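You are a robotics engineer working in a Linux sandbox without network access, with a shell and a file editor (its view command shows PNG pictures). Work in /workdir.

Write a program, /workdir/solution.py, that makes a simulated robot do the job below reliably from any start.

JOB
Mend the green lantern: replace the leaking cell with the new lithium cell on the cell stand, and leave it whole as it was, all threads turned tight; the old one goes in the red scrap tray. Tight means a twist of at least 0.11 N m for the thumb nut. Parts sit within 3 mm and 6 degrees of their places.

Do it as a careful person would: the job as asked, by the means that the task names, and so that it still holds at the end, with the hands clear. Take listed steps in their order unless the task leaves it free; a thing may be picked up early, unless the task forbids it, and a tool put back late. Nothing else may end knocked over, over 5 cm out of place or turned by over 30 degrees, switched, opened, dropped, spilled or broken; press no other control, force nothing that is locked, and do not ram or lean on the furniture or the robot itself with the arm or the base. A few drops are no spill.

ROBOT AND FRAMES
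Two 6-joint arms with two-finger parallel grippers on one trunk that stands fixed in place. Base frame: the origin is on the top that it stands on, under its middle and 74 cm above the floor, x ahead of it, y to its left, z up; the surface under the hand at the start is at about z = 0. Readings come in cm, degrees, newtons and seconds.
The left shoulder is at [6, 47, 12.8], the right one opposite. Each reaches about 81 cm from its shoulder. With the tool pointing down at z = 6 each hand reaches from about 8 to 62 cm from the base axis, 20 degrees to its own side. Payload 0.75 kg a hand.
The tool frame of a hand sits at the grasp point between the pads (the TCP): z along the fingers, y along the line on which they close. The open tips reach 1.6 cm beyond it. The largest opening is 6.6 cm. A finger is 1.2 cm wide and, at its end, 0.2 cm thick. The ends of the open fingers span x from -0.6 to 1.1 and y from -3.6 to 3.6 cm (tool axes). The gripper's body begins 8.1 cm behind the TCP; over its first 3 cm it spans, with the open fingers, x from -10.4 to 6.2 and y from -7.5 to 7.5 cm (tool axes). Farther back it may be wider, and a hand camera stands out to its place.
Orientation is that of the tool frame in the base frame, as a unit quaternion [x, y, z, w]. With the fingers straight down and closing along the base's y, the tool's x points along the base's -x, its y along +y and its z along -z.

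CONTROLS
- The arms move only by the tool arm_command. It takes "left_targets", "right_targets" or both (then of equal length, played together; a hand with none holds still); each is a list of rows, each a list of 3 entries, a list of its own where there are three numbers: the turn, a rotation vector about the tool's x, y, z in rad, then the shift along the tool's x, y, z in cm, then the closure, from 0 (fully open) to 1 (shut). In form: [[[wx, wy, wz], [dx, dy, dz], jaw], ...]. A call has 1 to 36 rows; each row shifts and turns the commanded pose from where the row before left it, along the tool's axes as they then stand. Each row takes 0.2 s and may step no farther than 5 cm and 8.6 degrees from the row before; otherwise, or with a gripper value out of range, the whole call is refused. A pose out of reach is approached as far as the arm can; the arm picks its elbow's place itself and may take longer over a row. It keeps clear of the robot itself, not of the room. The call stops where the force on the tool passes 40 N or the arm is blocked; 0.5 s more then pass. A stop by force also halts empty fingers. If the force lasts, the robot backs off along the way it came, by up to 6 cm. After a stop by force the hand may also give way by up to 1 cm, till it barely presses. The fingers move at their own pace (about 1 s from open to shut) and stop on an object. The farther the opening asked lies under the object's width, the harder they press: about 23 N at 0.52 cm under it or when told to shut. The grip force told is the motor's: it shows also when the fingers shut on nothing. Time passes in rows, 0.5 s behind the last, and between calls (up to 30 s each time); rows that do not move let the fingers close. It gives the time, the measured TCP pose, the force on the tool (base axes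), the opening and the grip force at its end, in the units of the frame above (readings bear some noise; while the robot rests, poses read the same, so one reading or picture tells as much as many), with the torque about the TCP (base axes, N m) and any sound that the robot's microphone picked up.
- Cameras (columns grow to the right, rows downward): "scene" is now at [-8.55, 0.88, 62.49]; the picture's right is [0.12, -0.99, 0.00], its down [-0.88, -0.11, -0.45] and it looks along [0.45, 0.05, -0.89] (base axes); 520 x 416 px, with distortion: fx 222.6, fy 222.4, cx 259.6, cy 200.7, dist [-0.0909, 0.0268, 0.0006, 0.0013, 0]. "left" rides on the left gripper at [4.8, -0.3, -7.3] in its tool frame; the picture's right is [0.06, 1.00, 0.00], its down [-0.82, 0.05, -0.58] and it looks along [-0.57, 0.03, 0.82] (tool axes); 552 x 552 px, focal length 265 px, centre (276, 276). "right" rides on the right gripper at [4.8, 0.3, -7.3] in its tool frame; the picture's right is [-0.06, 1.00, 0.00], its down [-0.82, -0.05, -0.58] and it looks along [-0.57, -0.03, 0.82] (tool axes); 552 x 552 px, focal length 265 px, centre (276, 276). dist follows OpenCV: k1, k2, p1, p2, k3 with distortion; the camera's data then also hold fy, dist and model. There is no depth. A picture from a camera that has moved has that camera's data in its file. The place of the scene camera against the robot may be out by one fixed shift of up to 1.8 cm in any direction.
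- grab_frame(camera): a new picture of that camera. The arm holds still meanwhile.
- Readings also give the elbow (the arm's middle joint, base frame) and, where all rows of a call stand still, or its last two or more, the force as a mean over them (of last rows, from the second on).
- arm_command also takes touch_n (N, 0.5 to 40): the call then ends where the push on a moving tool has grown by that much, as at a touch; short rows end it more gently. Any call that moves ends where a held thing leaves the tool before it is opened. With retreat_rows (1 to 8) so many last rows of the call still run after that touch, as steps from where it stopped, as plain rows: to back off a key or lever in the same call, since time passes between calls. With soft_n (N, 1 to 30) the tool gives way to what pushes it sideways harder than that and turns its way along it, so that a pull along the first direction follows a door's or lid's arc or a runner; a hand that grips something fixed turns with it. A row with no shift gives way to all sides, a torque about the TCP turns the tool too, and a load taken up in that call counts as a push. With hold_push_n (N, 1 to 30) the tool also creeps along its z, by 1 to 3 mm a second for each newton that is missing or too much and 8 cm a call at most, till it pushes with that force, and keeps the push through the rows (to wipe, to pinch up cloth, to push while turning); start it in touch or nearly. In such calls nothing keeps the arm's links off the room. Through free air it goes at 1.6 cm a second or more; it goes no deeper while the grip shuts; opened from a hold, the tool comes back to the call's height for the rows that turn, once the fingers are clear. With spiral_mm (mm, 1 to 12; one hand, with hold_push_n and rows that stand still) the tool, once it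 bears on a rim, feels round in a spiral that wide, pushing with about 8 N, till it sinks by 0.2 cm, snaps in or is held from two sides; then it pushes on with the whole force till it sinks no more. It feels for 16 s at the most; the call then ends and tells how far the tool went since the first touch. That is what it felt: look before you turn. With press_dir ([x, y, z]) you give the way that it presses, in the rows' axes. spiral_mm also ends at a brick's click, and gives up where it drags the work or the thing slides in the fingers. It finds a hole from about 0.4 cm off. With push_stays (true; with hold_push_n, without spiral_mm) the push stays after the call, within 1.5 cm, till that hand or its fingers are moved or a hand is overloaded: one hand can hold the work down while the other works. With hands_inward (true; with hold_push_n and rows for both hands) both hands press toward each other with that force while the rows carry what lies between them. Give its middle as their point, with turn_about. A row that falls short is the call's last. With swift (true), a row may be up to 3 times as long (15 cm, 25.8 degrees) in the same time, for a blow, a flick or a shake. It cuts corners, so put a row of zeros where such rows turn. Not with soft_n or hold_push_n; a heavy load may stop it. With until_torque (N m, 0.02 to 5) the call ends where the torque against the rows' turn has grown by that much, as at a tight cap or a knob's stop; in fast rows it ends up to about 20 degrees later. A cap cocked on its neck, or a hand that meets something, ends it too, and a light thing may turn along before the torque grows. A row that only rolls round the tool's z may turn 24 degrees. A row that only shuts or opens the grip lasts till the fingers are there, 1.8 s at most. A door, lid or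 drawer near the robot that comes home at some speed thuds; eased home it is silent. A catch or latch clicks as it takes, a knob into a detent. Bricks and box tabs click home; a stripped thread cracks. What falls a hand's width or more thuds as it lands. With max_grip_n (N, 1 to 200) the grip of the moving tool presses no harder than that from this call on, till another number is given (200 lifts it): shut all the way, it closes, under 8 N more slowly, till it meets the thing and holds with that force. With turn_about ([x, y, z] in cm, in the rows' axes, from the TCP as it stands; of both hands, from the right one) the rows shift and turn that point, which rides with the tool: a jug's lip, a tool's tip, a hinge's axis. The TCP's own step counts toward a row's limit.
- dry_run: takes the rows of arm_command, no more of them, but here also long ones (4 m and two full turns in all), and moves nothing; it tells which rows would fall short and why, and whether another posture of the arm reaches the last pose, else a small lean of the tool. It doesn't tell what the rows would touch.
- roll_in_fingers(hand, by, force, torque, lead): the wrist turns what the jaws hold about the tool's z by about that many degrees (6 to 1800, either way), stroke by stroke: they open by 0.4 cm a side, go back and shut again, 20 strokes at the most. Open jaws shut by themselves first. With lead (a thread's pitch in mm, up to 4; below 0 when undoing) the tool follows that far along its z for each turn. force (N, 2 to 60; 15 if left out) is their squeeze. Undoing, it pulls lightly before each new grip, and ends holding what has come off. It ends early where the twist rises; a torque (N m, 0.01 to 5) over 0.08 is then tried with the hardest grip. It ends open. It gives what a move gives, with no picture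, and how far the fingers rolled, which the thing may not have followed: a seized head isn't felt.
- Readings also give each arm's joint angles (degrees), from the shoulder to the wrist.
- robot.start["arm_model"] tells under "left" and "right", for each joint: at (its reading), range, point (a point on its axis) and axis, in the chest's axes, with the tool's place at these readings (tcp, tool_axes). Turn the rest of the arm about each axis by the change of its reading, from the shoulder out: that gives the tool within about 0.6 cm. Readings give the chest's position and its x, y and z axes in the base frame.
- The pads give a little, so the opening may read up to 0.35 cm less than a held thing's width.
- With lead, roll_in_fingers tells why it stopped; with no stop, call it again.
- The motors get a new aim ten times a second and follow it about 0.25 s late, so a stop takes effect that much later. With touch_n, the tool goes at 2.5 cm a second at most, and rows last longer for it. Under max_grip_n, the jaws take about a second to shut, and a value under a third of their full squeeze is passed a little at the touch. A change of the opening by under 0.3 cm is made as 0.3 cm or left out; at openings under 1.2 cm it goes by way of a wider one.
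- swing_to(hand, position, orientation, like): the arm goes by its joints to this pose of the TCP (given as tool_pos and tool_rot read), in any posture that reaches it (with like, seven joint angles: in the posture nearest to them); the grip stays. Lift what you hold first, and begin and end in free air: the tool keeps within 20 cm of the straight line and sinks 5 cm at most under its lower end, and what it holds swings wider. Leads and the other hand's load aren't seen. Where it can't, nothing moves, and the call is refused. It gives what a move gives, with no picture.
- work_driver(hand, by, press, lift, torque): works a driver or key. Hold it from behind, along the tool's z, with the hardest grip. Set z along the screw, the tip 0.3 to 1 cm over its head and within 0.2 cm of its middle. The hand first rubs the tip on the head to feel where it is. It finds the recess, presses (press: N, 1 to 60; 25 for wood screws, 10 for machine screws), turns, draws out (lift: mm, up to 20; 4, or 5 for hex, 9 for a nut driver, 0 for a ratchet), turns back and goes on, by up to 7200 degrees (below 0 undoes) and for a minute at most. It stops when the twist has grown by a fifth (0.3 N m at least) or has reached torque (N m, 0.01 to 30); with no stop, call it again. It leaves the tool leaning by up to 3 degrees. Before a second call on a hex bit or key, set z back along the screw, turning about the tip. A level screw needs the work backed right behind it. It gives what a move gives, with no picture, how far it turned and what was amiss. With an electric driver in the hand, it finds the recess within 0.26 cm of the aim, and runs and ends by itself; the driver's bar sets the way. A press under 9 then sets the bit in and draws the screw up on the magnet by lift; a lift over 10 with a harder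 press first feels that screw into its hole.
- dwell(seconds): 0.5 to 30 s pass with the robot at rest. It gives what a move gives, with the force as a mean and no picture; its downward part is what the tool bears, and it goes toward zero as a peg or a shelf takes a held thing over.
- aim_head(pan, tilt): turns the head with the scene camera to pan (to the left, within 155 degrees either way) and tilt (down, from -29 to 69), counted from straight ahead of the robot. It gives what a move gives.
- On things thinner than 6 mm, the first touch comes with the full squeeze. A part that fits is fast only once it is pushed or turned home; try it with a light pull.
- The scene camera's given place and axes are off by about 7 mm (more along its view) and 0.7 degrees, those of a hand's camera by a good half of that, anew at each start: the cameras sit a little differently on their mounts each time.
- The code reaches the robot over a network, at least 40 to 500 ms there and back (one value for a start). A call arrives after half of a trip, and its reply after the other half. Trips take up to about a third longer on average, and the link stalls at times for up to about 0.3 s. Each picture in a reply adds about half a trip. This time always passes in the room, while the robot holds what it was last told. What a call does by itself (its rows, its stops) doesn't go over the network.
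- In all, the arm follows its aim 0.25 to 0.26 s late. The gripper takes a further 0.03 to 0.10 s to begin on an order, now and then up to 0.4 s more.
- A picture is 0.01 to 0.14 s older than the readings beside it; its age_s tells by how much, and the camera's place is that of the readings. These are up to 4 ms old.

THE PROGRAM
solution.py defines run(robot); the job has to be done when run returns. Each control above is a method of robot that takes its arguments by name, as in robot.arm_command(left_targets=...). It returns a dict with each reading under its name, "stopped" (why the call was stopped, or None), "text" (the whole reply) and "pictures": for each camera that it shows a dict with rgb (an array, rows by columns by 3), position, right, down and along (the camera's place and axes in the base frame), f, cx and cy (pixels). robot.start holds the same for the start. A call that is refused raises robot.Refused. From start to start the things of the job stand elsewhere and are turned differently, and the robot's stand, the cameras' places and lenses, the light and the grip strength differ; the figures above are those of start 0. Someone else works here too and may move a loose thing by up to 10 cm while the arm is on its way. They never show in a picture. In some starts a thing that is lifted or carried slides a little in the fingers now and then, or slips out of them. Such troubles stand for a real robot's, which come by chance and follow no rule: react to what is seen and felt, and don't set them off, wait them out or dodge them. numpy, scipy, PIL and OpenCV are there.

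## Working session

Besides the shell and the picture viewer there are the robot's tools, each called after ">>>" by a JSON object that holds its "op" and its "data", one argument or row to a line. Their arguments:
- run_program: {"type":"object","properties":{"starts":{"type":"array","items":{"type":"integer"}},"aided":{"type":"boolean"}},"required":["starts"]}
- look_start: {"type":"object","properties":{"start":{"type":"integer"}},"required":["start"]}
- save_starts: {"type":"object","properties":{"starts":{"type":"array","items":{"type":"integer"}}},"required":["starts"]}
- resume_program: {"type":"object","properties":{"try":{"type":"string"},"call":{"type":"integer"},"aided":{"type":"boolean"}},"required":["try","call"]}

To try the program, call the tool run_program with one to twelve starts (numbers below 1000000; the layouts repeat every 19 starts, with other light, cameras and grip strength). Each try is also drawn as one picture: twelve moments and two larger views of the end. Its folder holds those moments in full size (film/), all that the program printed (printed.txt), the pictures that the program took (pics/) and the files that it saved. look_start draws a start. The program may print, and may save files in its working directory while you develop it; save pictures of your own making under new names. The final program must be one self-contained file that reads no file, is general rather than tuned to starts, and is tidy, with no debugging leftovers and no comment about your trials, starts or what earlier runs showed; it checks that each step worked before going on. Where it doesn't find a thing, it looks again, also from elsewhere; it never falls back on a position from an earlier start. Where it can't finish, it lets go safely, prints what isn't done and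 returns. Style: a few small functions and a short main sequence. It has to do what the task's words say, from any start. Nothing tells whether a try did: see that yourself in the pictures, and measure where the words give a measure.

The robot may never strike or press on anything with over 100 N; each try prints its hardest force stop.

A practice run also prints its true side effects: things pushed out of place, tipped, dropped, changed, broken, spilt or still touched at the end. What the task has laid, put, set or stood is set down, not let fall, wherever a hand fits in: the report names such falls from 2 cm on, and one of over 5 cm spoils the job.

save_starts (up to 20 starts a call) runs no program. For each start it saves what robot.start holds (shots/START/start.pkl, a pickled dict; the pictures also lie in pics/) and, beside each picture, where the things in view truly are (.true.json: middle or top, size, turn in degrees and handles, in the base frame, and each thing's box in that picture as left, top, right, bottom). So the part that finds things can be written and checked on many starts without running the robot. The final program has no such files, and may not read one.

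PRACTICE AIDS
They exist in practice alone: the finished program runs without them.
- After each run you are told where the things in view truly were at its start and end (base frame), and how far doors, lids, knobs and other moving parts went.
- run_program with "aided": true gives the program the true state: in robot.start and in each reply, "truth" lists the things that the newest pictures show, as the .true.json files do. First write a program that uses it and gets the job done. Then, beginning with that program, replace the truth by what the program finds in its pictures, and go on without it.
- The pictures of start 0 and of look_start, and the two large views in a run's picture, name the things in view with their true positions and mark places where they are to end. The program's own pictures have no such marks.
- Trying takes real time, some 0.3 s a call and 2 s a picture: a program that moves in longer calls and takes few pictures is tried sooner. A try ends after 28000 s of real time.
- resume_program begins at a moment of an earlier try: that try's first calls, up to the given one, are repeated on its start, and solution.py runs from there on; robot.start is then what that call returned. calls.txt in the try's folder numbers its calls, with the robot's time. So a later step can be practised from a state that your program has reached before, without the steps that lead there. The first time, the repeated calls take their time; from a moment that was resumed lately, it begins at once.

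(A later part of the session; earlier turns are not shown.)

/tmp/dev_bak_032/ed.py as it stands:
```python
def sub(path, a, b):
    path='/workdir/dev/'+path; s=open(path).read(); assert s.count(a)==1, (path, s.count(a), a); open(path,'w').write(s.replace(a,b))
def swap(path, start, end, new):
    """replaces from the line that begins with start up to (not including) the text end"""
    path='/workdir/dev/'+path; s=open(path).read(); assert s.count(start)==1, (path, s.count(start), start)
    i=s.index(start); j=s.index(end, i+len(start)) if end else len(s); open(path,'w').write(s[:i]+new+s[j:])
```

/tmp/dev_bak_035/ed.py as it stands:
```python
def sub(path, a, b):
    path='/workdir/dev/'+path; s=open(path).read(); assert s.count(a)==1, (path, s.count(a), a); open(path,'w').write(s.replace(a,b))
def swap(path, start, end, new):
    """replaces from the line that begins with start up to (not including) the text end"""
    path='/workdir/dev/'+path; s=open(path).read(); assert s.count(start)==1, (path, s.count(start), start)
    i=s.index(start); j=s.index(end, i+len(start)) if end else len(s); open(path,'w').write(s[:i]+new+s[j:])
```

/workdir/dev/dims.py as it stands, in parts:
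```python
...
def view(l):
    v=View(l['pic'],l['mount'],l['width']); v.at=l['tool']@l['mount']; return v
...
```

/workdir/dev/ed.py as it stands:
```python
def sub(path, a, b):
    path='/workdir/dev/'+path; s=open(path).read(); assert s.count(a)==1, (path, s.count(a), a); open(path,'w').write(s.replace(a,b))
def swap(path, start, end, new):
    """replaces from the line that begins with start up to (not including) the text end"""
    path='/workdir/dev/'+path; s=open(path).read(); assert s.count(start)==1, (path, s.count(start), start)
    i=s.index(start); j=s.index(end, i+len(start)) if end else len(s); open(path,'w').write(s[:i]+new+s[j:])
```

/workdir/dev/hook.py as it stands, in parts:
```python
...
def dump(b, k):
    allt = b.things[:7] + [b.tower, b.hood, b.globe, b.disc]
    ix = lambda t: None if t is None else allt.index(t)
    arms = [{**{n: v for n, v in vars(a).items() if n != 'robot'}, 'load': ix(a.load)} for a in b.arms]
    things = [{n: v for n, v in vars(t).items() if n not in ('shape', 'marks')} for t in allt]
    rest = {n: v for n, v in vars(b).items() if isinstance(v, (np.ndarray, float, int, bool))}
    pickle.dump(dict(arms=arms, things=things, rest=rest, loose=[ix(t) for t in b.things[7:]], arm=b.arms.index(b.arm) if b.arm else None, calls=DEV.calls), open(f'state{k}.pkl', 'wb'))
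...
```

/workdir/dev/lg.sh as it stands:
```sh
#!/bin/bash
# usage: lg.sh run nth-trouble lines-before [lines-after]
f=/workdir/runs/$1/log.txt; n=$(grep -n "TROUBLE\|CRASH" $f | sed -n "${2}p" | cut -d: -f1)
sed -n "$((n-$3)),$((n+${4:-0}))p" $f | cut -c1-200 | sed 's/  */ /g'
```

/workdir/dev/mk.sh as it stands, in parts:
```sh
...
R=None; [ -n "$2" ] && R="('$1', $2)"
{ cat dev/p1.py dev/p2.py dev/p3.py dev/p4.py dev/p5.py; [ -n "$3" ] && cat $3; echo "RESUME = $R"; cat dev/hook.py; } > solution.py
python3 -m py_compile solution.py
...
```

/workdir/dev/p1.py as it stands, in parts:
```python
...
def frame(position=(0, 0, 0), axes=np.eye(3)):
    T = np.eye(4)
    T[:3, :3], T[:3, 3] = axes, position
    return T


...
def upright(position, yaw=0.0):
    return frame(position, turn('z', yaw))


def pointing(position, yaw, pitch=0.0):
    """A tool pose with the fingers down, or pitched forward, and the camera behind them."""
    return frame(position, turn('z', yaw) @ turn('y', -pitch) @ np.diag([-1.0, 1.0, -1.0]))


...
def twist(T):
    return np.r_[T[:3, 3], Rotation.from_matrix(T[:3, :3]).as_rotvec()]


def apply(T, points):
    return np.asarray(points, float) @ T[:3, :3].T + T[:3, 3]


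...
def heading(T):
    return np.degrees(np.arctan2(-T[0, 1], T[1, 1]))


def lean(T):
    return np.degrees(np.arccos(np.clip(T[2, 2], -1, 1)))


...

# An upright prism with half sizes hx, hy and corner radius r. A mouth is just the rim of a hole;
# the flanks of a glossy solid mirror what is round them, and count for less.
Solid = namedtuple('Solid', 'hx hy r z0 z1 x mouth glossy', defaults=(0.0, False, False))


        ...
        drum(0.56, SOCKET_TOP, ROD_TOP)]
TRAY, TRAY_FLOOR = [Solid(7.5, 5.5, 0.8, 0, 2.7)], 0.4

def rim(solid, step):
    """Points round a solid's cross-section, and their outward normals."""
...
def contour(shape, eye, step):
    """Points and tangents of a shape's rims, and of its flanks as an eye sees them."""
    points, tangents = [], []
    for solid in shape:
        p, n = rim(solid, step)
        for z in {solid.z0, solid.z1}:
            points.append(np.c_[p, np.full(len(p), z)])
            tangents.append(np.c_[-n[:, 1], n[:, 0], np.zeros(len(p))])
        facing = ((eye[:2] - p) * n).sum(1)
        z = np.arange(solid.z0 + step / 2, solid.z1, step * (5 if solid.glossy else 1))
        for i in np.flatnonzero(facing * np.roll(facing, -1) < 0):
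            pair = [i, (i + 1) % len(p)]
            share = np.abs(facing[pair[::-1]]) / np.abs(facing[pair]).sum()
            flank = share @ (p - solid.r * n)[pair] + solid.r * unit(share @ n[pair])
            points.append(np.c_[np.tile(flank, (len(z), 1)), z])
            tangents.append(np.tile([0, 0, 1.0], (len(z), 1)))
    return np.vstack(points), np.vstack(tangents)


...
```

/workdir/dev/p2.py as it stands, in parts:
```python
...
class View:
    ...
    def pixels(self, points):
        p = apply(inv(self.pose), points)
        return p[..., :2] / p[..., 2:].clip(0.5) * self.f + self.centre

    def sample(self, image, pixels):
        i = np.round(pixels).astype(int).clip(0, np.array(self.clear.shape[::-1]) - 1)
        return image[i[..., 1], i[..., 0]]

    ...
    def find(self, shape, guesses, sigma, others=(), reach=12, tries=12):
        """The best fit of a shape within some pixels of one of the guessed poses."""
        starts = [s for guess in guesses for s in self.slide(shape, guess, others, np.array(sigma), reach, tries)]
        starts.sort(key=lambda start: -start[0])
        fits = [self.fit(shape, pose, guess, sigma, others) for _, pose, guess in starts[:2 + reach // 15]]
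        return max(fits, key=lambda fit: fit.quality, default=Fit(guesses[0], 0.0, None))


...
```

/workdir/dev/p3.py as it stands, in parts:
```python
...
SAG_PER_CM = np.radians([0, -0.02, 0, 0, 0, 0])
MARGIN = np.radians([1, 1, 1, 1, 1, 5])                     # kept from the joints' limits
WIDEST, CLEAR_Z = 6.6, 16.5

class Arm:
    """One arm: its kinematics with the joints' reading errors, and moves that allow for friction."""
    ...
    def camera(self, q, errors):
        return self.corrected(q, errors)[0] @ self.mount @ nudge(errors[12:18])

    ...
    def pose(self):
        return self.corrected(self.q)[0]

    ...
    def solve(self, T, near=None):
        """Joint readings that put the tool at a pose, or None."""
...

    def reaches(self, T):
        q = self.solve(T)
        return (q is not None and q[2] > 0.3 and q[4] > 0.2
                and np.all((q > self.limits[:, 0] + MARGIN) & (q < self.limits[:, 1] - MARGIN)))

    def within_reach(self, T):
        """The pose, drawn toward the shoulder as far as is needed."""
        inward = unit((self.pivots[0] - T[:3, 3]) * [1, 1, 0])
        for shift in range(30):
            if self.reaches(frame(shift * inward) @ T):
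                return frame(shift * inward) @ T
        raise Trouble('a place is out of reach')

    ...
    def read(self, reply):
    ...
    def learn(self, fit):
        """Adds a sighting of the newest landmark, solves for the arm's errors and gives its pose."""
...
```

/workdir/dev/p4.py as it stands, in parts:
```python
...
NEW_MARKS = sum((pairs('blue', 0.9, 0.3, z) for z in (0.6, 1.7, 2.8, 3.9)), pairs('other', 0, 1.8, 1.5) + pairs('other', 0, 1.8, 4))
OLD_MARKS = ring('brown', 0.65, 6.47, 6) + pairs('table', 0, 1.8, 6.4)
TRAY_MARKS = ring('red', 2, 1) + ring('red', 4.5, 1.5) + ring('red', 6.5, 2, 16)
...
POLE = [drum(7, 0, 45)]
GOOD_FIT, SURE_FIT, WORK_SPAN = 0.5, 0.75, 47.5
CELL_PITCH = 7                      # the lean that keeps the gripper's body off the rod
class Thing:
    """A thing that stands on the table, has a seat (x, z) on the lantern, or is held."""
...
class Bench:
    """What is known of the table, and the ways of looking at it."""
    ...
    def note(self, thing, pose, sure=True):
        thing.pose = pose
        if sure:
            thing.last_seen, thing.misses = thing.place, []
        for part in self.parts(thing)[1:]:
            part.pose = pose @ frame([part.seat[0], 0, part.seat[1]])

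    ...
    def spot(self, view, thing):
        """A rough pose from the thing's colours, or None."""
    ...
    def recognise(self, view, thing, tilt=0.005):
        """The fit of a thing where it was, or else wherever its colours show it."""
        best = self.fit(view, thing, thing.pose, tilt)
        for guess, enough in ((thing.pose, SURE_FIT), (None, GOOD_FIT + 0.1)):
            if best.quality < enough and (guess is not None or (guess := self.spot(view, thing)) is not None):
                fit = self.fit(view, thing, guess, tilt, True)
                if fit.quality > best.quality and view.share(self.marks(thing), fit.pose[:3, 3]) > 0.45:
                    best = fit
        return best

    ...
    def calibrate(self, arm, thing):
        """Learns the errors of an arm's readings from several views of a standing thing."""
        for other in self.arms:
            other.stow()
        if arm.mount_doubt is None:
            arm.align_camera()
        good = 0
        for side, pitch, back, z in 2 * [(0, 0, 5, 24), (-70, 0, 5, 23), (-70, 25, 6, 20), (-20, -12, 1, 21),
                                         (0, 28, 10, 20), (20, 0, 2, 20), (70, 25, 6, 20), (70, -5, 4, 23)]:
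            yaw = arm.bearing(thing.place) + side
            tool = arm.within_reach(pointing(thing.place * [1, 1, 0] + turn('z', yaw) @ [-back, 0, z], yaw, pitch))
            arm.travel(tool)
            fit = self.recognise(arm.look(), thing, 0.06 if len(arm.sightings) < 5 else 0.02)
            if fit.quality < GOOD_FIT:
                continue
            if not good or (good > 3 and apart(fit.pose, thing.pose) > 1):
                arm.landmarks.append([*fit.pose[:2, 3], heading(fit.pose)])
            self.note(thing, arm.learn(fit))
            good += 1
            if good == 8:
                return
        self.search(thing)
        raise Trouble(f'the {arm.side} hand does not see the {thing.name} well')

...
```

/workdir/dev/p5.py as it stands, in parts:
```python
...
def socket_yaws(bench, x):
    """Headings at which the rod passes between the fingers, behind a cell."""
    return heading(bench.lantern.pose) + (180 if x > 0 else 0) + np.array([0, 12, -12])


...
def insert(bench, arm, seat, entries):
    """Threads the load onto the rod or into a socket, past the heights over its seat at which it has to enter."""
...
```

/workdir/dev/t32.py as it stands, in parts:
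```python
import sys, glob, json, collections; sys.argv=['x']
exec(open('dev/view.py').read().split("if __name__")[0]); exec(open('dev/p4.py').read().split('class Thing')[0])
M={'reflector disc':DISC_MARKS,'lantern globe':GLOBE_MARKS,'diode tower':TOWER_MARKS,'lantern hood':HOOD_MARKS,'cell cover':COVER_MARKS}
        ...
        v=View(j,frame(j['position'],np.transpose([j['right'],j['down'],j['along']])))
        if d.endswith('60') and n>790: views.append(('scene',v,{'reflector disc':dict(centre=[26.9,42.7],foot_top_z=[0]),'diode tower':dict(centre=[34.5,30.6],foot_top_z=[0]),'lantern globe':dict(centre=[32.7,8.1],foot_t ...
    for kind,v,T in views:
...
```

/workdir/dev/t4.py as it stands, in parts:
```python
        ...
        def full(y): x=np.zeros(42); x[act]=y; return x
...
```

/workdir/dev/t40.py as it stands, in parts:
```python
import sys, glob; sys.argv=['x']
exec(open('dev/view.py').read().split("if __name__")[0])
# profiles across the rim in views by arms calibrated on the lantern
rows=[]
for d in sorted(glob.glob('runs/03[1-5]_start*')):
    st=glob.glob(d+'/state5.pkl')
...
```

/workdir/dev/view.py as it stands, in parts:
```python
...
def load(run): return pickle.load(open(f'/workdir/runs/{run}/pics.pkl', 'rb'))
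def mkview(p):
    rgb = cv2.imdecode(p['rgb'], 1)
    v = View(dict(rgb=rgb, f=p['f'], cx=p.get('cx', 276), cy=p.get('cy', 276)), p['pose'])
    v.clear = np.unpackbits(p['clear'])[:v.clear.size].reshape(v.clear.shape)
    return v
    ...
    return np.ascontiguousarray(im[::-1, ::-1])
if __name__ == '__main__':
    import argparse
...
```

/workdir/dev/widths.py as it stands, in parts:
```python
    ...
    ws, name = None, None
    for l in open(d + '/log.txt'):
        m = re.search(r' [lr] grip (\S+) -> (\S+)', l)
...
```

```bash
cd /workdir && cat > dev/t41.py <<'E'
"""offline re-calibration of helper arms on the tray, for variants of the tray's shape"""
import sys, glob, copy; variants=sys.argv[1:]; sys.argv=['x']
exec(open('dev/view.py').read().split("if __name__")[0]); exec(open('dev/p3.py').read()); exec(open('dev/p4.py').read())
from multiprocessing import Pool
np.set_printoptions(suppress=True, linewidth=200, precision=2)
def case(d):
    fs=sorted(glob.glob(d+'/state7.pkl')+glob.glob(d+'/state6.pkl'))
    if not fs: return
    st=pickle.load(open(fs[-1],'rb')); a=st['arms'][1-st['arm']]
    if len(a['sightings'])!=8: return
    P=[p for p in load(d.split('/')[-1]) if p['side']==a['side']]
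    cal=[p for p in P if any(f['shape'][0][0]==7.5 and f['sigma'][3]>0.01 for f in p['fits'])]
    if len(cal)!=8: return
    later=[p for p in P if p['call']>cal[-1]['call'] and not p['load'] and p['fits'] and p['fits'][0]['shape'][0][0]<1]
    return d,a,cal,later
def work(args):
    (d,a,cal,later),shape=args
    arm=Arm.__new__(Arm); vars(arm).update(copy.deepcopy(a)); qs=[s[0] for s in a['sightings']]
    lq=[arm.solve(p['tool']) for p in later]
    arm.errors=np.zeros(18); arm.sightings=[]; arm.landmarks=[]
    b=Bench.__new__(Bench); b.arms=[]; b.tray=Thing('tray',shape,TRAY_MARKS); b.lantern=None; b.things=[b.tray]; b.tray.pose=upright(cal[0]['fits'][0]['guesses'][0][:3,3])
    Q=[]
    for p,q in zip(cal,qs):
        v=mkview(p); arm.q=q; v.pose=arm.camera(q,arm.errors)
        fit=b.recognise(v,b.tray,0.06 if len(arm.sightings)<5 else 0.02); Q.append(fit.quality)
        if not arm.landmarks: arm.landmarks.append([*fit.pose[:2,3],heading(fit.pose)])
        b.note(b.tray,arm.learn(fit))
    res=np.array([twist(seen@inv(arm.camera(q,arm.errors))@b.tray.pose) for q,seen,w,k in arm.sightings])
    zs=[]
    for p,q in zip(later,lq):
        f=max(p['fits'],key=lambda f:f['quality']); v=mkview(p); v.pose=arm.camera(q,arm.errors); g=v.pose@inv(p['pose'])@f['pose']
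        T=[t for t in p['truth'] if t['name'].endswith(' cell') and norm(np.array(t['centre'][:2])-g[:2,3])<2.5]
        if not T or p['tool'][2,3]>12: continue
        fit=v.find([Solid(*s) for s in f['shape']],[upright(g[:3,3])],[1.5,1.5,1,0.005,0.005,0.01],[],14)
        zs.append((fit.pose[2,3]-T[0]['foot_top_z'][0],fit.quality))
    return d,np.degrees(arm.errors[1:3]),np.mean(Q),res,zs
if __name__=='__main__':
    with Pool(8) as pool:
        C=[c for c in pool.map(case,sorted(glob.glob('runs/03[1-5]_start*'))) if c]; print(len(C))
        for s in variants:
            R=pool.map(work,[(c,eval(s)) for c in C]); E=np.array([r[1] for r in R]); res=np.vstack([r[3] for r in R]); Z=np.vstack([r[4] for r in R if r[4]])
            print(s,'\n  offs mean',E.mean(0),'sd',E.std(0),'q',np.mean([r[2] for r in R]).round(2),'res',res[:,:3].std(0),np.degrees(res[:,3:].std(0)),'cell z',Z[:,0].mean().round(2),Z[:,0].std().round(2),'max',abs(Z[:,0]).max().round(2),'q',Z[:,1].mean().round(2),Z[:,1].min().round(2),flush=True)
E
nproc; time OMP_NUM_THREADS=1 python3 dev/t41.py "TRAY" "[Solid(7.5,5.5,0.8,0,2.7),Solid(7.1,5.1,0.4,2.7,2.7,mouth=True)]" "[Solid(7.55,5.55,0.85,0,2.7),Solid(7.1,5.1,0.4,2.7,2.7,mouth=True)]" "[Solid(7.6,5.6,0.9,2.5,2.7),Solid(7.45,5.45,0.8,0,2.5),Solid(7.1,5.1,0.4,2.7,2.7,mouth=True)]"
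```

```text
2
25multiprocessing.pool.RemoteTraceback: 
"""
Traceback (most recent call last):
  File "/workdir/dev/t41.py", line 19, in work
    lq=[arm.solve(p['tool']) for p in later]
        ~~~~~~~~~^^^^^^^^^^^
  File "<string>", line 74, in solve
AttributeError: 'Arm' object has no attribute 'roll_sign'
"""

The above exception was the direct cause of the following exception:

Traceback (most recent call last):
  File "/workdir/dev/t41.py", line 41, in <module>
    R=pool.map(work,[(c,eval(s)) for c in C]); E=np.array([r[1] for r in R]); res=np.vstack([r[3] for r in R]); Z=np.vstack([r[4] for r in R if r[4]])
AttributeError: 'Arm' object has no attribute 'roll_sign'

real	0m27.931s
user	0m53.103s
sys	0m1.557s
```

```bash
cd /workdir && sed -i 's/qs=\[s\[0\] for s in a/arm.roll_sign=np.sign(arm.axes[5]@arm.home[:3,2]); qs=[s[0] for s in a/; s/Pool(8)/Pool(2)/' dev/t41.py && python3 - <<'E'
s=open('/workdir/dev/t41.py').read()
s=s.replace("C=[c for c in pool.map(case,sorted(glob.glob('runs/03[1-5]_start*'))) if c]; print(len(C))","import os\n        if not os.path.exists('/tmp/cases.pkl'): pickle.dump([c for c in pool.map(case,sorted(glob.glob('runs/03[1-5]_start*'))) if c],open('/tmp/cases.pkl','wb'))\n        C=pickle.load(open('/tmp/cases.pkl','rb'))")
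open('/workdir/dev/t41.py','w').write(s)
E
time OMP_NUM_THREADS=1 python3 dev/t41.py "TRAY" "[Solid(7.5,5.5,0.8,0,2.7),Solid(7.1,5.1,0.4,2.7,2.7,mouth=True)]" "[Solid(7.6,5.6,0.9,2.5,2.7),Solid(7.45,5.45,0.8,0,2.5),Solid(7.1,5.1,0.4,2.7,2.7,mouth=True)]"
```

```text
TRAY 
  offs mean [-0.01 -0.92] sd [0.92 0.88] q 0.9 res [0.08 0.08 0.15] [1.51 1.06 0.28] cell z 0.45 0.47 max 2.2 q 0.74 0.56
[Solid(7.5,5.5,0.8,0,2.7),Solid(7.1,5.1,0.4,2.7,2.7,mouth=True)] 
  offs mean [-0.44 -0.14] sd [1.07 1.26] q 0.67 res [0.12 0.1  0.28] [1.89 1.54 0.39] cell z 0.55 0.69 max 2.09 q 0.74 0.61
[Solid(7.6,5.6,0.9,2.5,2.7),Solid(7.45,5.45,0.8,0,2.5),Solid(7.1,5.1,0.4,2.7,2.7,mouth=True)] 
  offs mean [-1.22  0.14] sd [1.15 1.24] q 0.69 res [0.11 0.1  0.25] [1.48 1.24 0.28] cell z 0.81 0.42 max 1.85 q 0.75 0.59
real	2m43.488s
user	5m16.920s
sys	0m1.082s
```

```bash
cd /workdir && cat > dev/t42.py <<'E'
"""the tray's dimensions from the outline of its red mask, in views of well calibrated arms"""
import sys, glob; sys.argv=['x']
exec(open('dev/view.py').read().split("if __name__")[0])
from scipy.optimize import least_squares
from scipy.spatial import ConvexHull
np.set_printoptions(suppress=True, linewidth=200, precision=2)
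V=[]
for run,i,pose in pickle.load(open('/tmp/trayviews.pkl','rb')):
    P=load(run); v=mkview(P[i]); t=v.rgb.astype(np.float32)
    red=((t[...,0]+20)/(t[...,1]+20)); big=cv2.resize(t,None,fx=3,fy=3,interpolation=cv2.INTER_CUBIC)
    m=((big[...,0]+20)/(big[...,1]+20)>1.6).astype(np.uint8)
    c=max(cv2.findContours(m,cv2.RETR_EXTERNAL,cv2.CHAIN_APPROX_NONE)[0],key=len)[::6,0]; c=(c+0.5)/3-0.5
    c=c[v.sample(cv2.erode(v.clear,np.ones((7,7))),c)>0]
    V.append((v,c,pose)); 
def outline(v,pose,d):
    pts=np.vstack([np.c_[p,np.full(len(p),z)] for s,z in ((Solid(7.5+d[0],5.5+d[0],d[3],0,0),d[1]),(Solid(7.5+d[2],5.5+d[2],d[3],0,0),0)) for p in [rim(s,0.1)[0]]])
    return ConvexHull(v.pixels(apply(pose,pts))).equations
def res(x):
    out=[]
    for k,(v,c,pose) in enumerate(V):
        a=x[4+4*k:8+4*k]; E=outline(v,upright(pose[:3,3]*[1,1,0]+a[:3],heading(pose)+a[3]),x)
        out+=[(c@E[:,:2].T+E[:,2]).max(1),[a[2]/0.03]]
    return np.concatenate(out)
r=least_squares(res,np.r_[0,2.7,0,0.8,np.zeros(4*len(V))],loss='cauchy',f_scale=0.5,diff_step=None,x_scale=0.1,max_nfev=15)
print(r.x[:4]); print(r.x[4:].reshape(-1,4)); print(np.percentile(abs(r.fun),[50,80,95]))
E
time OMP_NUM_THREADS=1 python3 dev/t42.py
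```

```text
[-0.01  2.78  0.    1.05]
[[ 0.03  0.01  0.04 -0.03]
 [ 0.04  0.04  0.05 -0.23]
 [-0.01  0.   -0.15  0.02]
 [ 0.04  0.02 -0.01 -0.06]
 [-0.01  0.05  0.   -0.13]
 [ 0.03  0.01  0.07 -0.05]
 [ 0.04  0.02 -0.1  -0.07]
 [-0.01  0.06 -0.03 -0.16]
 [-0.    0.09 -0.05 -0.13]
 [ 0.    0.09 -0.04 -0.13]
 [-0.    0.04  0.05 -0.1 ]
 [ 0.02  0.03  0.01 -0.06]
 [ 0.    0.   -0.05  0.03]
 [ 0.06  0.03  0.   -0.18]
 [-0.04  0.07  0.01 -0.18]]
[0.12 0.22 0.36]
real	0m26.521s
user	0m25.726s
sys	0m0.769s
```

```bash
cd /workdir && python3 - <<'E'
s=open('/workdir/dev/t41.py').read()
s=s.replace("    (d,a,cal,later),shape=args\n","    (d,a,cal,later),(shape,strong)=args\n    globals()['crest']=lambda p,o,s: _crest(p,o,strong)\n").replace("    zs=[]\n","    zs=[]; globals()['crest']=_crest\n").replace("def case(d):","_crest=crest\ndef case(d):")
s=s.replace("[1.5,1.5,1,0.005","[1.5,1.5,0.4,0.005")
open('/workdir/dev/t41.py','w').write(s)
E
time OMP_NUM_THREADS=1 python3 dev/t41.py "TRAY,0.06" "[Solid(7.5,5.5,1.0,0,2.8)],0.06" "[Solid(7.5,5.5,1.0,0,2.8)],0.6" "[Solid(7.5,5.5,1.0,0,2.8),Solid(7.1,5.1,0.6,2.8,2.8,mouth=True)],0.06" "[Solid(7.5,5.5,1.0,0,2.8),Solid(7.1,5.1,0.6,2.8,2.8,mouth=True)],0.6"
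```

```text
TRAY,0.06 
  offs mean [-0.01 -0.92] sd [0.92 0.88] q 0.9 res [0.08 0.08 0.15] [1.51 1.06 0.28] cell z 0.35 0.28 max 1.17 q 0.73 0.5
[Solid(7.5,5.5,1.0,0,2.8)],0.06 
  offs mean [-0.05 -0.83] sd [0.87 1.03] q 0.91 res [0.07 0.08 0.15] [1.53 0.97 0.33] cell z 0.37 0.37 max 1.58 q 0.73 0.42
[Solid(7.5,5.5,1.0,0,2.8)],0.6 
  offs mean [ 0.48 -1.26] sd [0.73 0.79] q 0.89 res [0.09 0.11 0.23] [2.47 1.18 0.38] cell z 0.16 0.64 max 1.96 q 0.73 0.44
[Solid(7.5,5.5,1.0,0,2.8),Solid(7.1,5.1,0.6,2.8,2.8,mouth=True)],0.06 
  offs mean [-0.11  0.06] sd [1.83 1.64] q 0.67 res [0.12 0.11 0.26] [2.14 1.16 0.45] cell z 0.22 0.94 max 4.16 q 0.7 0.39
[Solid(7.5,5.5,1.0,0,2.8),Solid(7.1,5.1,0.6,2.8,2.8,mouth=True)],0.6 
  offs mean [ 0.9  -0.63] sd [1.95 1.58] q 0.65 res [0.15 0.13 0.36] [2.38 1.73 0.52] cell z -0.21 1.19 max 3.85 q 0.67 0.42
real	3m56.206s
user	7m36.082s
sys	0m1.784s
```

```bash
cd /workdir && python3 - <<'E'
import sys; sys.path.insert(0,'dev')
from ed import *
sub('p1.py','''# An upright prism with half sizes hx, hy and corner radius r. A mouth is just the rim of a hole;
# the flanks of a glossy solid mirror what is round them, and count for less.
Solid = namedtuple('Solid', 'hx hy r z0 z1 x mouth glossy', defaults=(0.0, False, False))''','''# An upright prism with half sizes hx, hy and corner radius r. A mouth is just the rim of a hole;
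# the flanks of a glossy solid mirror what is round them, and count for less; a rounded one has no
# sharp edge within its outline.
Solid = namedtuple('Solid', 'hx hy r z0 z1 x mouth glossy rounded', defaults=(0.0, False, False, False))''')
sub('p1.py','''        for z in {solid.z0, solid.z1}:
            points.append(np.c_[p, np.full(len(p), z)])
            tangents.append(np.c_[-n[:, 1], n[:, 0], np.zeros(len(p))])
        facing = ((eye[:2] - p) * n).sum(1)
''','''        facing = ((eye[:2] - p) * n).sum(1)
        for z in {solid.z0, solid.z1}:
            sharp = (facing < 0) | (not solid.rounded or z == solid.z0)
            points.append(np.c_[p, np.full(len(p), z)][sharp])
            tangents.append(np.c_[-n[:, 1], n[:, 0], np.zeros(len(p))][sharp])
''')
E
time OMP_NUM_THREADS=1 python3 dev/t41.py "[Solid(7.5,5.5,1.0,0,2.8,rounded=True)],0.06" "[Solid(7.5,5.5,1.0,0,2.8,rounded=True)],0.25" "[Solid(7.5,5.5,1.0,0,2.8,rounded=True)],0.6"
```

```text
[Solid(7.5,5.5,1.0,0,2.8,rounded=True)],0.06 
  offs mean [ 0.32 -1.3 ] sd [0.79 1.15] q 0.92 res [0.07 0.08 0.14] [1.18 0.82 0.3 ] cell z 0.26 0.37 max 0.89 q 0.74 0.43
[Solid(7.5,5.5,1.0,0,2.8,rounded=True)],0.25 
  offs mean [ 0.76 -1.89] sd [0.92 1.34] q 0.92 res [0.08 0.08 0.15] [1.44 1.07 0.38] cell z 0.1 0.38 max 1.25 q 0.73 0.42
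[Solid(7.5,5.5,1.0,0,2.8,rounded=True)],0.6 
  offs mean [ 0.95 -2.19] sd [1.01 1.52] q 0.92 res [0.1  0.08 0.17] [1.47 1.17 0.36] cell z 0.08 0.38 max 1.28 q 0.74 0.43
real	1m37.308s
user	3m6.766s
sys	0m1.201s
```

```bash
cd /workdir && python3 - <<'E'
import glob,re,numpy as np
np.set_printoptions(suppress=True, linewidth=200, precision=2)
R=[]
for d in glob.glob('runs/03[0-5]_start*'):
    for l in open(d+'/log.txt'):
        if 'calibrated' in l:
            R.append([float(x) for x in l.split('[')[1].split(']')[0].split()]); break
R=np.array(R); print(len(R)); print(R.mean(0)); print(R.std(0)); print(abs(R).max(0))
s=open('/workdir/dev/t41.py').read()
s=s.replace("(shape,strong)=args\n","(shape,strong,extra,pri)=args\n    src=open('dev/p3.py').read().replace('[0.03, 0.03, 0.03, 0.001, 0.001, 0.002]',str(extra)).replace('[1, 1, 1, 4, 3, 5] + [0.8] * 6',str(pri)); exec(src,globals())\n")
open('/workdir/dev/t41.py','w').write(s)
E
T="[Solid(7.5,5.5,1.0,0,2.8,rounded=True)]"
time OMP_NUM_THREADS=1 python3 dev/t41.py "$T,0.06,[.03,.03,.03,.001,.001,.002],[1,.4,.4,4,3,5]+[.4]*6" "$T,0.06,[.07,.07,.15,.025,.025,.005],[1,.4,.4,4,3,5]+[.4]*6" "[Solid(7.5,5.5,1.0,0,2.8)],0.06,[.07,.07,.15,.025,.025,.005],[1,.4,.4,4,3,5]+[.4]*6" "TRAY,0.06,[.07,.07,.15,.025,.025,.005],[1,.4,.4,4,3,5]+[.4]*6"
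```

```text
56
[ 0.    0.16 -0.16  0.26 -0.38 -0.53 -0.06  0.23  0.24  0.12  0.23  0.02]
[0.   0.3  0.39 2.29 1.48 2.92 0.28 0.38 0.34 0.13 0.35 0.09]
[0.   1.07 1.35 4.48 3.33 8.71 0.82 1.45 1.15 0.43 1.53 0.23]
[Solid(7.5,5.5,1.0,0,2.8,rounded=True)],0.06,[.03,.03,.03,.001,.001,.002],[1,.4,.4,4,3,5]+[.4]*6 
  offs mean [-0.13 -0.64] sd [0.32 0.44] q 0.92 res [0.08 0.07 0.12] [1.52 0.93 0.31] cell z 0.22 0.31 max 0.85 q 0.73 0.49
[Solid(7.5,5.5,1.0,0,2.8,rounded=True)],0.06,[.07,.07,.15,.025,.025,.005],[1,.4,.4,4,3,5]+[.4]*6 
  offs mean [-0.27 -0.44] sd [0.15 0.24] q 0.92 res [0.07 0.06 0.13] [1.34 0.99 0.22] cell z 0.25 0.31 max 1.12 q 0.73 0.43
[Solid(7.5,5.5,1.0,0,2.8)],0.06,[.07,.07,.15,.025,.025,.005],[1,.4,.4,4,3,5]+[.4]*6 
  offs mean [-0.29 -0.46] sd [0.19 0.25] q 0.91 res [0.07 0.07 0.16] [1.58 1.14 0.31] cell z 0.29 0.34 max 0.89 q 0.74 0.43
TRAY,0.06,[.07,.07,.15,.025,.025,.005],[1,.4,.4,4,3,5]+[.4]*6 
  offs mean [-0.23 -0.41] sd [0.19 0.16] q 0.9 res [0.08 0.08 0.17] [1.7  1.08 0.23] cell z 0.18 0.4 max 1.26 q 0.73 0.42
real	2m12.354s
user	4m12.083s
sys	0m1.225s
```

```bash
cd /workdir && cat > /tmp/r.py <<'E'
import sys,pickle; sys.argv=['x']
exec(open('dev/view.py').read().split("if __name__")[0]); exec(open('dev/p3.py').read()); exec(open('dev/p4.py').read()); exec(open('dev/p5.py').read())
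np.set_printoptions(suppress=True, linewidth=200, precision=1)
st=pickle.load(open('runs/035_start72/state6.pkl','rb')); arm=Arm.__new__(Arm); vars(arm).update(st['arms'][0]); print(np.degrees(arm.limits).T)
for yaw in (74,82,88,94,100,106,114):
    for pos in ((17,5.3,7),(17,5.3,14.3),(17.3,1,14.3),(16.9,6.3,23)):
        T=pointing(pos,yaw,7); q=arm.solve(T); print(yaw,pos,None if q is None else np.degrees(q),arm.reaches(T))
E
python3 /tmp/r.py
```

```text
[[-175. -104.    2. -175. -105. -175.]
 [ 175.   70.  178.  175.  126.  175.]]
74 (17, 5.3, 7) [ 76.8  23.3  88.5  -5.7  75.3 151.3] True
74 (17, 5.3, 14.3) [ 76.8  19.4  80.1  -5.6  87.6 150.6] True
74 (17.3, 1, 14.3) [ 77.6  28.4  65.7  -5.5  93.  151.1] True
74 (16.9, 6.3, 23) [ 76.6  16.7  67.5  -5.7 102.9 149.5] True
82 (17, 5.3, 7) [ 76.4  23.5  88.1  -4.8  75.9 158.7] True
82 (17, 5.3, 14.3) [ 76.4  19.7  79.6  -4.7  88.2 158.1] True
82 (17.3, 1, 14.3) [ 77.2  28.8  65.2  -4.7  93.6 158.7] True
82 (16.9, 6.3, 23) [ 76.2  17.   67.   -4.8 103.5 157.2] True
88 (17, 5.3, 7) [ 76.1  23.7  87.9  -4.2  76.2 164.1] True
88 (17, 5.3, 14.3) [ 76.1  19.9  79.4  -4.1  88.5 163.7] True
88 (17.3, 1, 14.3) [ 76.9  28.9  64.9  -4.   93.9 164.4] True
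88 (16.9, 6.3, 23) [ 75.9  17.2  66.7  -4.2 103.8 163. ] True
94 (17, 5.3, 7) [ 75.8  23.8  87.7  -3.5  76.4 169.6] True
94 (17, 5.3, 14.3) [ 75.8  20.   79.2  -3.4  88.7 169.4] True
94 (17.3, 1, 14.3) [ 76.7  29.1  64.7  -3.3  94.2 170.1] False
94 (16.9, 6.3, 23) [ 75.6  17.4  66.5  -3.5 104.  168.8] True
100 (17, 5.3, 7) [ 75.5  23.8  87.6  -2.8  76.5 175.1] False
100 (17, 5.3, 14.3) [ 75.5  20.   79.1  -2.7  88.8 175. ] False
100 (17.3, 1, 14.3) [ 76.4  29.1  64.6  -2.6  94.3 175.8] False
100 (16.9, 6.3, 23) [ 75.3  17.4  66.4  -2.8 104.2 174.6] False
106 (17, 5.3, 7) [ 75.1  23.8  87.6  -2.1  76.6 179.9] False
106 (17, 5.3, 14.3) [ 75.1  20.   79.1  -2.1  88.8 179.9] False
106 (17.3, 1, 14.3) [  76.1   29.1   64.6   -1.9   94.3 -179.2] False
106 (16.9, 6.3, 23) [ 74.9  17.5  66.4  -2.1 104.2 179.7] False
114 (17, 5.3, 7) [  74.7   23.8   87.7   -1.1   76.4 -172.9] False
114 (17, 5.3, 14.3) [  74.7   20.    79.2   -1.1   88.7 -172.6] False
114 (17.3, 1, 14.3) [  75.7   29.1   64.7   -1.    94.1 -171.5] False
114 (16.9, 6.3, 23) [  74.5   17.4   66.5   -1.1  104.1 -172.6] False
```

```bash
cd /workdir && python3 - <<'E'
import sys; sys.path.insert(0,'dev')
from ed import *
sub('p1.py','TRAY, TRAY_FLOOR = [Solid(7.5, 5.5, 0.8, 0, 2.7)], 0.4','TRAY, TRAY_FLOOR = [Solid(7.45, 5.45, 1.0, 0, 2.78, rounded=True)], 0.4')
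sub('p3.py','MARGIN = np.radians([1, 1, 1, 1, 1, 5])                     # kept from the joints\' limits\n','')
sub('p3.py','''    def reaches(self, T):
        q = self.solve(T)
        return (q is not None and q[2] > 0.3 and q[4] > 0.2
                and np.all((q > self.limits[:, 0] + MARGIN) & (q < self.limits[:, 1] - MARGIN)))
''','''    def reaches(self, T, spare_roll=8):
        q, margin = self.solve(T), np.radians([1, 1, 1, 1, 1, spare_roll])
        return (q is not None and q[2] > 0.3 and q[4] > 0.2
                and np.all((q > self.limits[:, 0] + margin) & (q < self.limits[:, 1] - margin)))
''')
sub('p3.py','if self.reaches(frame(shift * inward) @ T):','if self.reaches(frame(shift * inward) @ T, spare_roll=1):')
sub('p3.py','[1, 1, 1, 4, 3, 5] + [0.8] * 6','[1, 0.5, 0.5, 4, 3, 5] + [0.5] * 6')
sub('p5.py','np.array([0, 12, -12])','np.array([0, 9, -9, 18, -18])')
sub('p4.py','''        best = self.fit(view, thing, thing.pose, tilt)
        for guess, enough in ((thing.pose, SURE_FIT), (None, GOOD_FIT + 0.1)):
            if best.quality < enough and (guess is not None or (guess := self.spot(view, thing)) is not None):
                fit = self.fit(view, thing, guess, tilt, True)
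''','''        best = self.fit(view, thing, thing.pose, tilt)
        for guess, enough, loose in ((thing.pose, SURE_FIT, 0), (thing.pose, FAIR_FIT, 0.02), (None, FAIR_FIT, 0)):
            if best.quality < enough and (guess is not None or (guess := self.spot(view, thing)) is not None):
                fit = self.fit(view, thing, guess, max(tilt, loose), True)
''')
sub('p4.py','GOOD_FIT, SURE_FIT, WORK_SPAN = 0.5, 0.75, 47.5','GOOD_FIT, FAIR_FIT, SURE_FIT, WORK_SPAN = 0.5, 0.6, 0.75, 47.5')
s=open('dev/p5.py').read().replace('GOOD_FIT + 0.1','FAIR_FIT'); open('dev/p5.py','w').write(s)
E
cat > /tmp/r.py <<'E'
import sys,pickle; sys.argv=['x']
exec(open('dev/view.py').read().split("if __name__")[0]); exec(open('dev/p3.py').read()); exec(open('dev/p4.py').read())
np.set_printoptions(suppress=True, linewidth=200, precision=2)
for run,ns in (('035_start70',[69,70,71,73]),('035_start66',[68,69,70])):
    P=load(run)
    for n in ns:
        p=P[n]
        if p['load'] or not p['fits']: continue
        f=p['fits'][0]; sh=[Solid(*s) for s in f['shape']]
        b=Bench.__new__(Bench); b.arms=[]; t=Thing('c',sh,NEW_MARKS if len(sh)==2 and not sh[1].mouth else OLD_MARKS,1.8,5.7); b.lantern=None; b.tray=None; b.things=[t]; t.pose=f['guesses'][0]
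        fit=b.recognise(mkview(p),t); print(run,n,[round(x['quality'],2) for x in p['fits']],'->',fit.quality.round(2),fit.pose[:3,3],lean(fit.pose).round(1))
E
python3 /tmp/r.py; dev/lg.sh 035_start69 1 22 3
```

```text
035_start70 69 [np.float64(0.4), np.float64(0.49), np.float64(0.25)] -> 0.74 [ 31.64 -32.57   0.66] 0.7
035_start70 70 [np.float64(0.39), np.float64(0.54), np.float64(0.54)] -> 0.58 [45.03 -3.24  0.48] 0.3
035_start70 71 [np.float64(0.38), np.float64(0.45), np.float64(0.45)] -> 0.52 [45.21 -3.25  0.64] 1.2
035_start70 73 [np.float64(0.38), np.float64(0.4), np.float64(0.39)] -> 0.54 [45.04 -3.48  1.5 ] 0.2
035_start66 68 [np.float64(0.82)] -> 0.82 [35.41 10.78 -0.13] 0.2
035_start66 69 [np.float64(0.81)] -> 0.81 [35.37 10.74 -0.13] 0.2
035_start66 70 [np.float64(0.91)] -> 0.91 [35.38 10.77 -0.12] 0.6
 385 l move [16.42 11.11 16.83] err [-0.01 0.13 -0.02] [-0.2 -0.2 0.1] F [0.4, 0.9, -1.7] w 5.49
 386 l PUSH [16.42 11.11 16.43] err [ 0.02 -0.03 -0.19] [-0.3 0.2 0.1] F [-0.3, -0.1, -1.5] w 5.49
 388 hold cover [ 0.25 -0. 0.93] axis [ 0.16 -0.1 ] true [17.4, 11.6] z12.7 yaw -61.0 tilt 0 est [16.33 11.31 14.43] z 12.73 w 5.49
 389 l move [16.42 11.11 16.23] err [ 0. 0.05 -0.1 ] [-0.1 0. 0. ] F [0.7, 0.6, -2.2] w 5.49
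 390 l PUSH [16.42 11.11 15.71] err [ 0.04 0.03 -0.01] [-0.1 -0.1 -0. ] F [-0.4, 0.7, -2.3] w 5.49
 391 l PUSH [16.42 11.11 15.28] err [0.08 0.02 0.02] [-0.1 -0.1 -0.1] F [1.4, -3.0, 0.3] w 5.49
 392 l PUSH [16.42 11.11 14.86] err [ 0.05 0.08 -0.04] [-0. -0. -0.1] F [-0.7, 2.4, -3.8] w 5.49
 393 l PUSH [16.42 11.11 14.43] err [ 0.07 0.02 -0.02] [-0. -0.1 -0. ] F [-0.4, -1.1, -1.8] w 5.49
 394 l PUSH [16.42 11.11 13.93] err [ 0.07 0.01 -0.17] [-0.1 0.3 -0.1] F [-0.2, 0.7, -1.7] w 5.49
 395 l PUSH [16.42 11.11 13.45] err [ 0.03 0.08 -0.14] [-0.1 -0. -0.1] F [0.0, 0.3, -2.4] w 5.49
 396 l PUSH [16.42 11.11 12.97] err [0.04 0.08 0.12] [-0.1 -0. -0.2] F [-0.1, 1.1, -2.4] w 5.49
 397 l PUSH [16.42 11.11 12.49] err [0.05 0.04 0.03] [-0.1 -0. -0.2] F [-0.1, -0.4, -1.0] w 5.49
 398 l PUSH [16.42 11.11 12.01] err [0. 0.13 0.05] [-0.1 -0.1 -0.1] F [0.5, 1.3, -1.7] w 5.49
 399 l PUSH [16.42 11.11 11.53] err [ 0.01 0.12 -0.04] [-0.1 -0. -0.1] F [0.2, -0.1, -1.8] w 5.49
 400 l PUSH [16.42 11.11 11.05] err [0.03 0.05 0.03] [-0. -0.1 -0.1] F [-0.5, -2.7, -0.3] w 5.49
 401 l PUSH [16.42 11.11 10.57] err [ 0.03 0.11 -0.02] [0.1 0.1 0.1] F [-1.5, -1.7, 0.2] w 5.49
 402 l PUSH [16.42 11.11 10.09] err [ 0.02 0.12 -0.08] [-0.2 -0. 0.3] F [-0.3, -0.9, -2.0] w 5.49
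 403 l PUSH [16.42 11.11 9.61] err [-0.01 0.1 0.22] [-0.1 -0.2 -0.1] F [-1.3, -0.1, -0.9] w 5.49
 404 l PUSH [16.42 11.11 9.13] err [ 0.05 -0.05 0.7 ] [ 0. -0.7 -0.1] F [-1.1, 1.6, 7.2] w 5.49
 406 hold cover [ 0.25 -0. 0.93] axis [ 0.16 -0.1 ] true [17.5, 11.6] z6.3 yaw -61.0 tilt 1 est [16.36 11.25 8. ] z 6.3 w 5.49
 407 l move [16.42 11.11 8.93] err [ 0.04 -0.08 0.9 ] [ 0. -0.8 -0.1] F [0.2, 1.5, 12.7] w 5.49
 408 l move [16.42 11.11 8.93] err [ 0.04 -0.09 0.9 ] [ 0.2 -1. -0.1] F [-2.0, 5.2, 12.6] w 5.49
 408 TROUBLE something is in the way of the left hand
 410 hold cover [ 0.25 -0. 0.93] axis [ 0.16 -0.1 ] true [17.4, 11.6] z6.2 yaw -61.0 tilt 1 est [16.35 11.21 8. ] z 6.3 w 5.49
 411 l move [16.46 11.02 11.29] err [ 0.03 0.09 -0.57] [-0. 0.6 0. ] F [0.0, -1.2, -2.2] w 5.49
 412 l move [16.46 11.02 12.75] err [ 0.09 0.03 -0.02] [-0.1 0.3 0.2] F [-0.1, 1.9, -1.9] w 5.49
```

```bash
cd /workdir && python3 - <<'E'
import glob,re,numpy as np,collections
S=collections.defaultdict(list)
for d in sorted(glob.glob('runs/03[1-5]_start*')):
    q=[]
    for l in open(d+'/log.txt'):
        if ' fit #' in l: q.append(float(l.split(' q ')[1].split()[0]))
        elif ' measure ' in l and q:
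            n=l.split('measure ')[1].split(' True')[0].split(' False')[0]; S[n,'seated' if 'None proud' not in l else 'free'].append((max(q),d[5:])); q=[]
        elif 'move' in l or 'hold' in l: q=[]
for k,v in sorted(S.items()):
    a=np.array([x[0] for x in v]); print(k,len(a),np.percentile(a,[0,2,10,50]).round(2),[x for x in sorted(v)[:6] if x[0]<0.58])
E
python3 dev/view.py 035_start70 /tmp/a.png 70 71 73 --crop 55 --size 600 --cols 3 --which 1
```

```text
('cover', 'free') 186 [0.45 0.54 0.66 0.87] [(0.45, '033_start59'), (0.45, '034_start61'), (0.53, '034_start59'), (0.54, '034_start61'), (0.54, '034_start61'), (0.55, '034_start59')]
('cover', 'seated') 157 [0.36 0.57 0.78 0.89] [(0.36, '031_start48'), (0.38, '031_start48'), (0.39, '031_start48'), (0.57, '033_start58')]
('diode tower', 'free') 55 [0.66 0.71 0.75 0.86] []
('diode tower', 'seated') 18 [0.41 0.41 0.42 0.6 ] [(0.41, '033_start59'), (0.41, '033_start59'), (0.42, '033_start59'), (0.44, '033_start59'), (0.45, '033_start59'), (0.46, '033_start59')]
('globe', 'free') 32 [0.09 0.16 0.59 0.7 ] [(0.09, '034_start62'), (0.21, '034_start62'), (0.48, '034_start62')]
('globe', 'seated') 5 [0.77 0.77 0.79 0.87] []
('hood', 'free') 62 [0.   0.   0.8  0.92] [(0.0, '034_start61'), (0.0, '034_start61'), (0.0, '034_start61'), (0.34, '034_start61'), (0.41, '034_start61')]
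('hood', 'seated') 6 [0.61 0.64 0.76 0.92] []
('lantern', 'free') 2387 [0.16 0.57 0.67 0.76] [(0.16, '033_start59'), (0.17, '033_start59'), (0.18, '033_start59'), (0.24, '031_start48'), (0.24, '031_start48'), (0.27, '031_start48')]
('leaking cell', 'free') 131 [0.48 0.54 0.63 0.76] [(0.48, '034_start64'), (0.49, '035_start70'), (0.52, '035_start70'), (0.55, '034_start64'), (0.57, '034_start63')]
('leaking cell', 'seated') 89 [0.75 0.8  0.85 0.91] []
('new cell', 'free') 144 [0.06 0.16 0.19 0.69] [(0.06, '032_start49'), (0.15, '031_start49'), (0.15, '031_start49'), (0.16, '031_start49'), (0.16, '031_start49'), (0.18, '031_start49')]
('new cell', 'seated') 41 [0.63 0.66 0.7  0.76] []
('reflector disc', 'free') 41 [0.05 0.06 0.27 0.81] [(0.05, '034_start60'), (0.06, '034_start60'), (0.15, '034_start60'), (0.24, '034_start60'), (0.27, '034_start60'), (0.28, '034_start60')]
('reflector disc', 'seated') 5 [0.75 0.75 0.75 0.77] []
('thumb nut', 'free') 115 [0.29 0.81 0.83 0.89] [(0.29, '032_start55')]
('thumb nut', 'seated') 1576 [0.66 0.74 0.78 0.84] []
('tray', 'free') 87 [0.78 0.8  0.85 0.92] []
```

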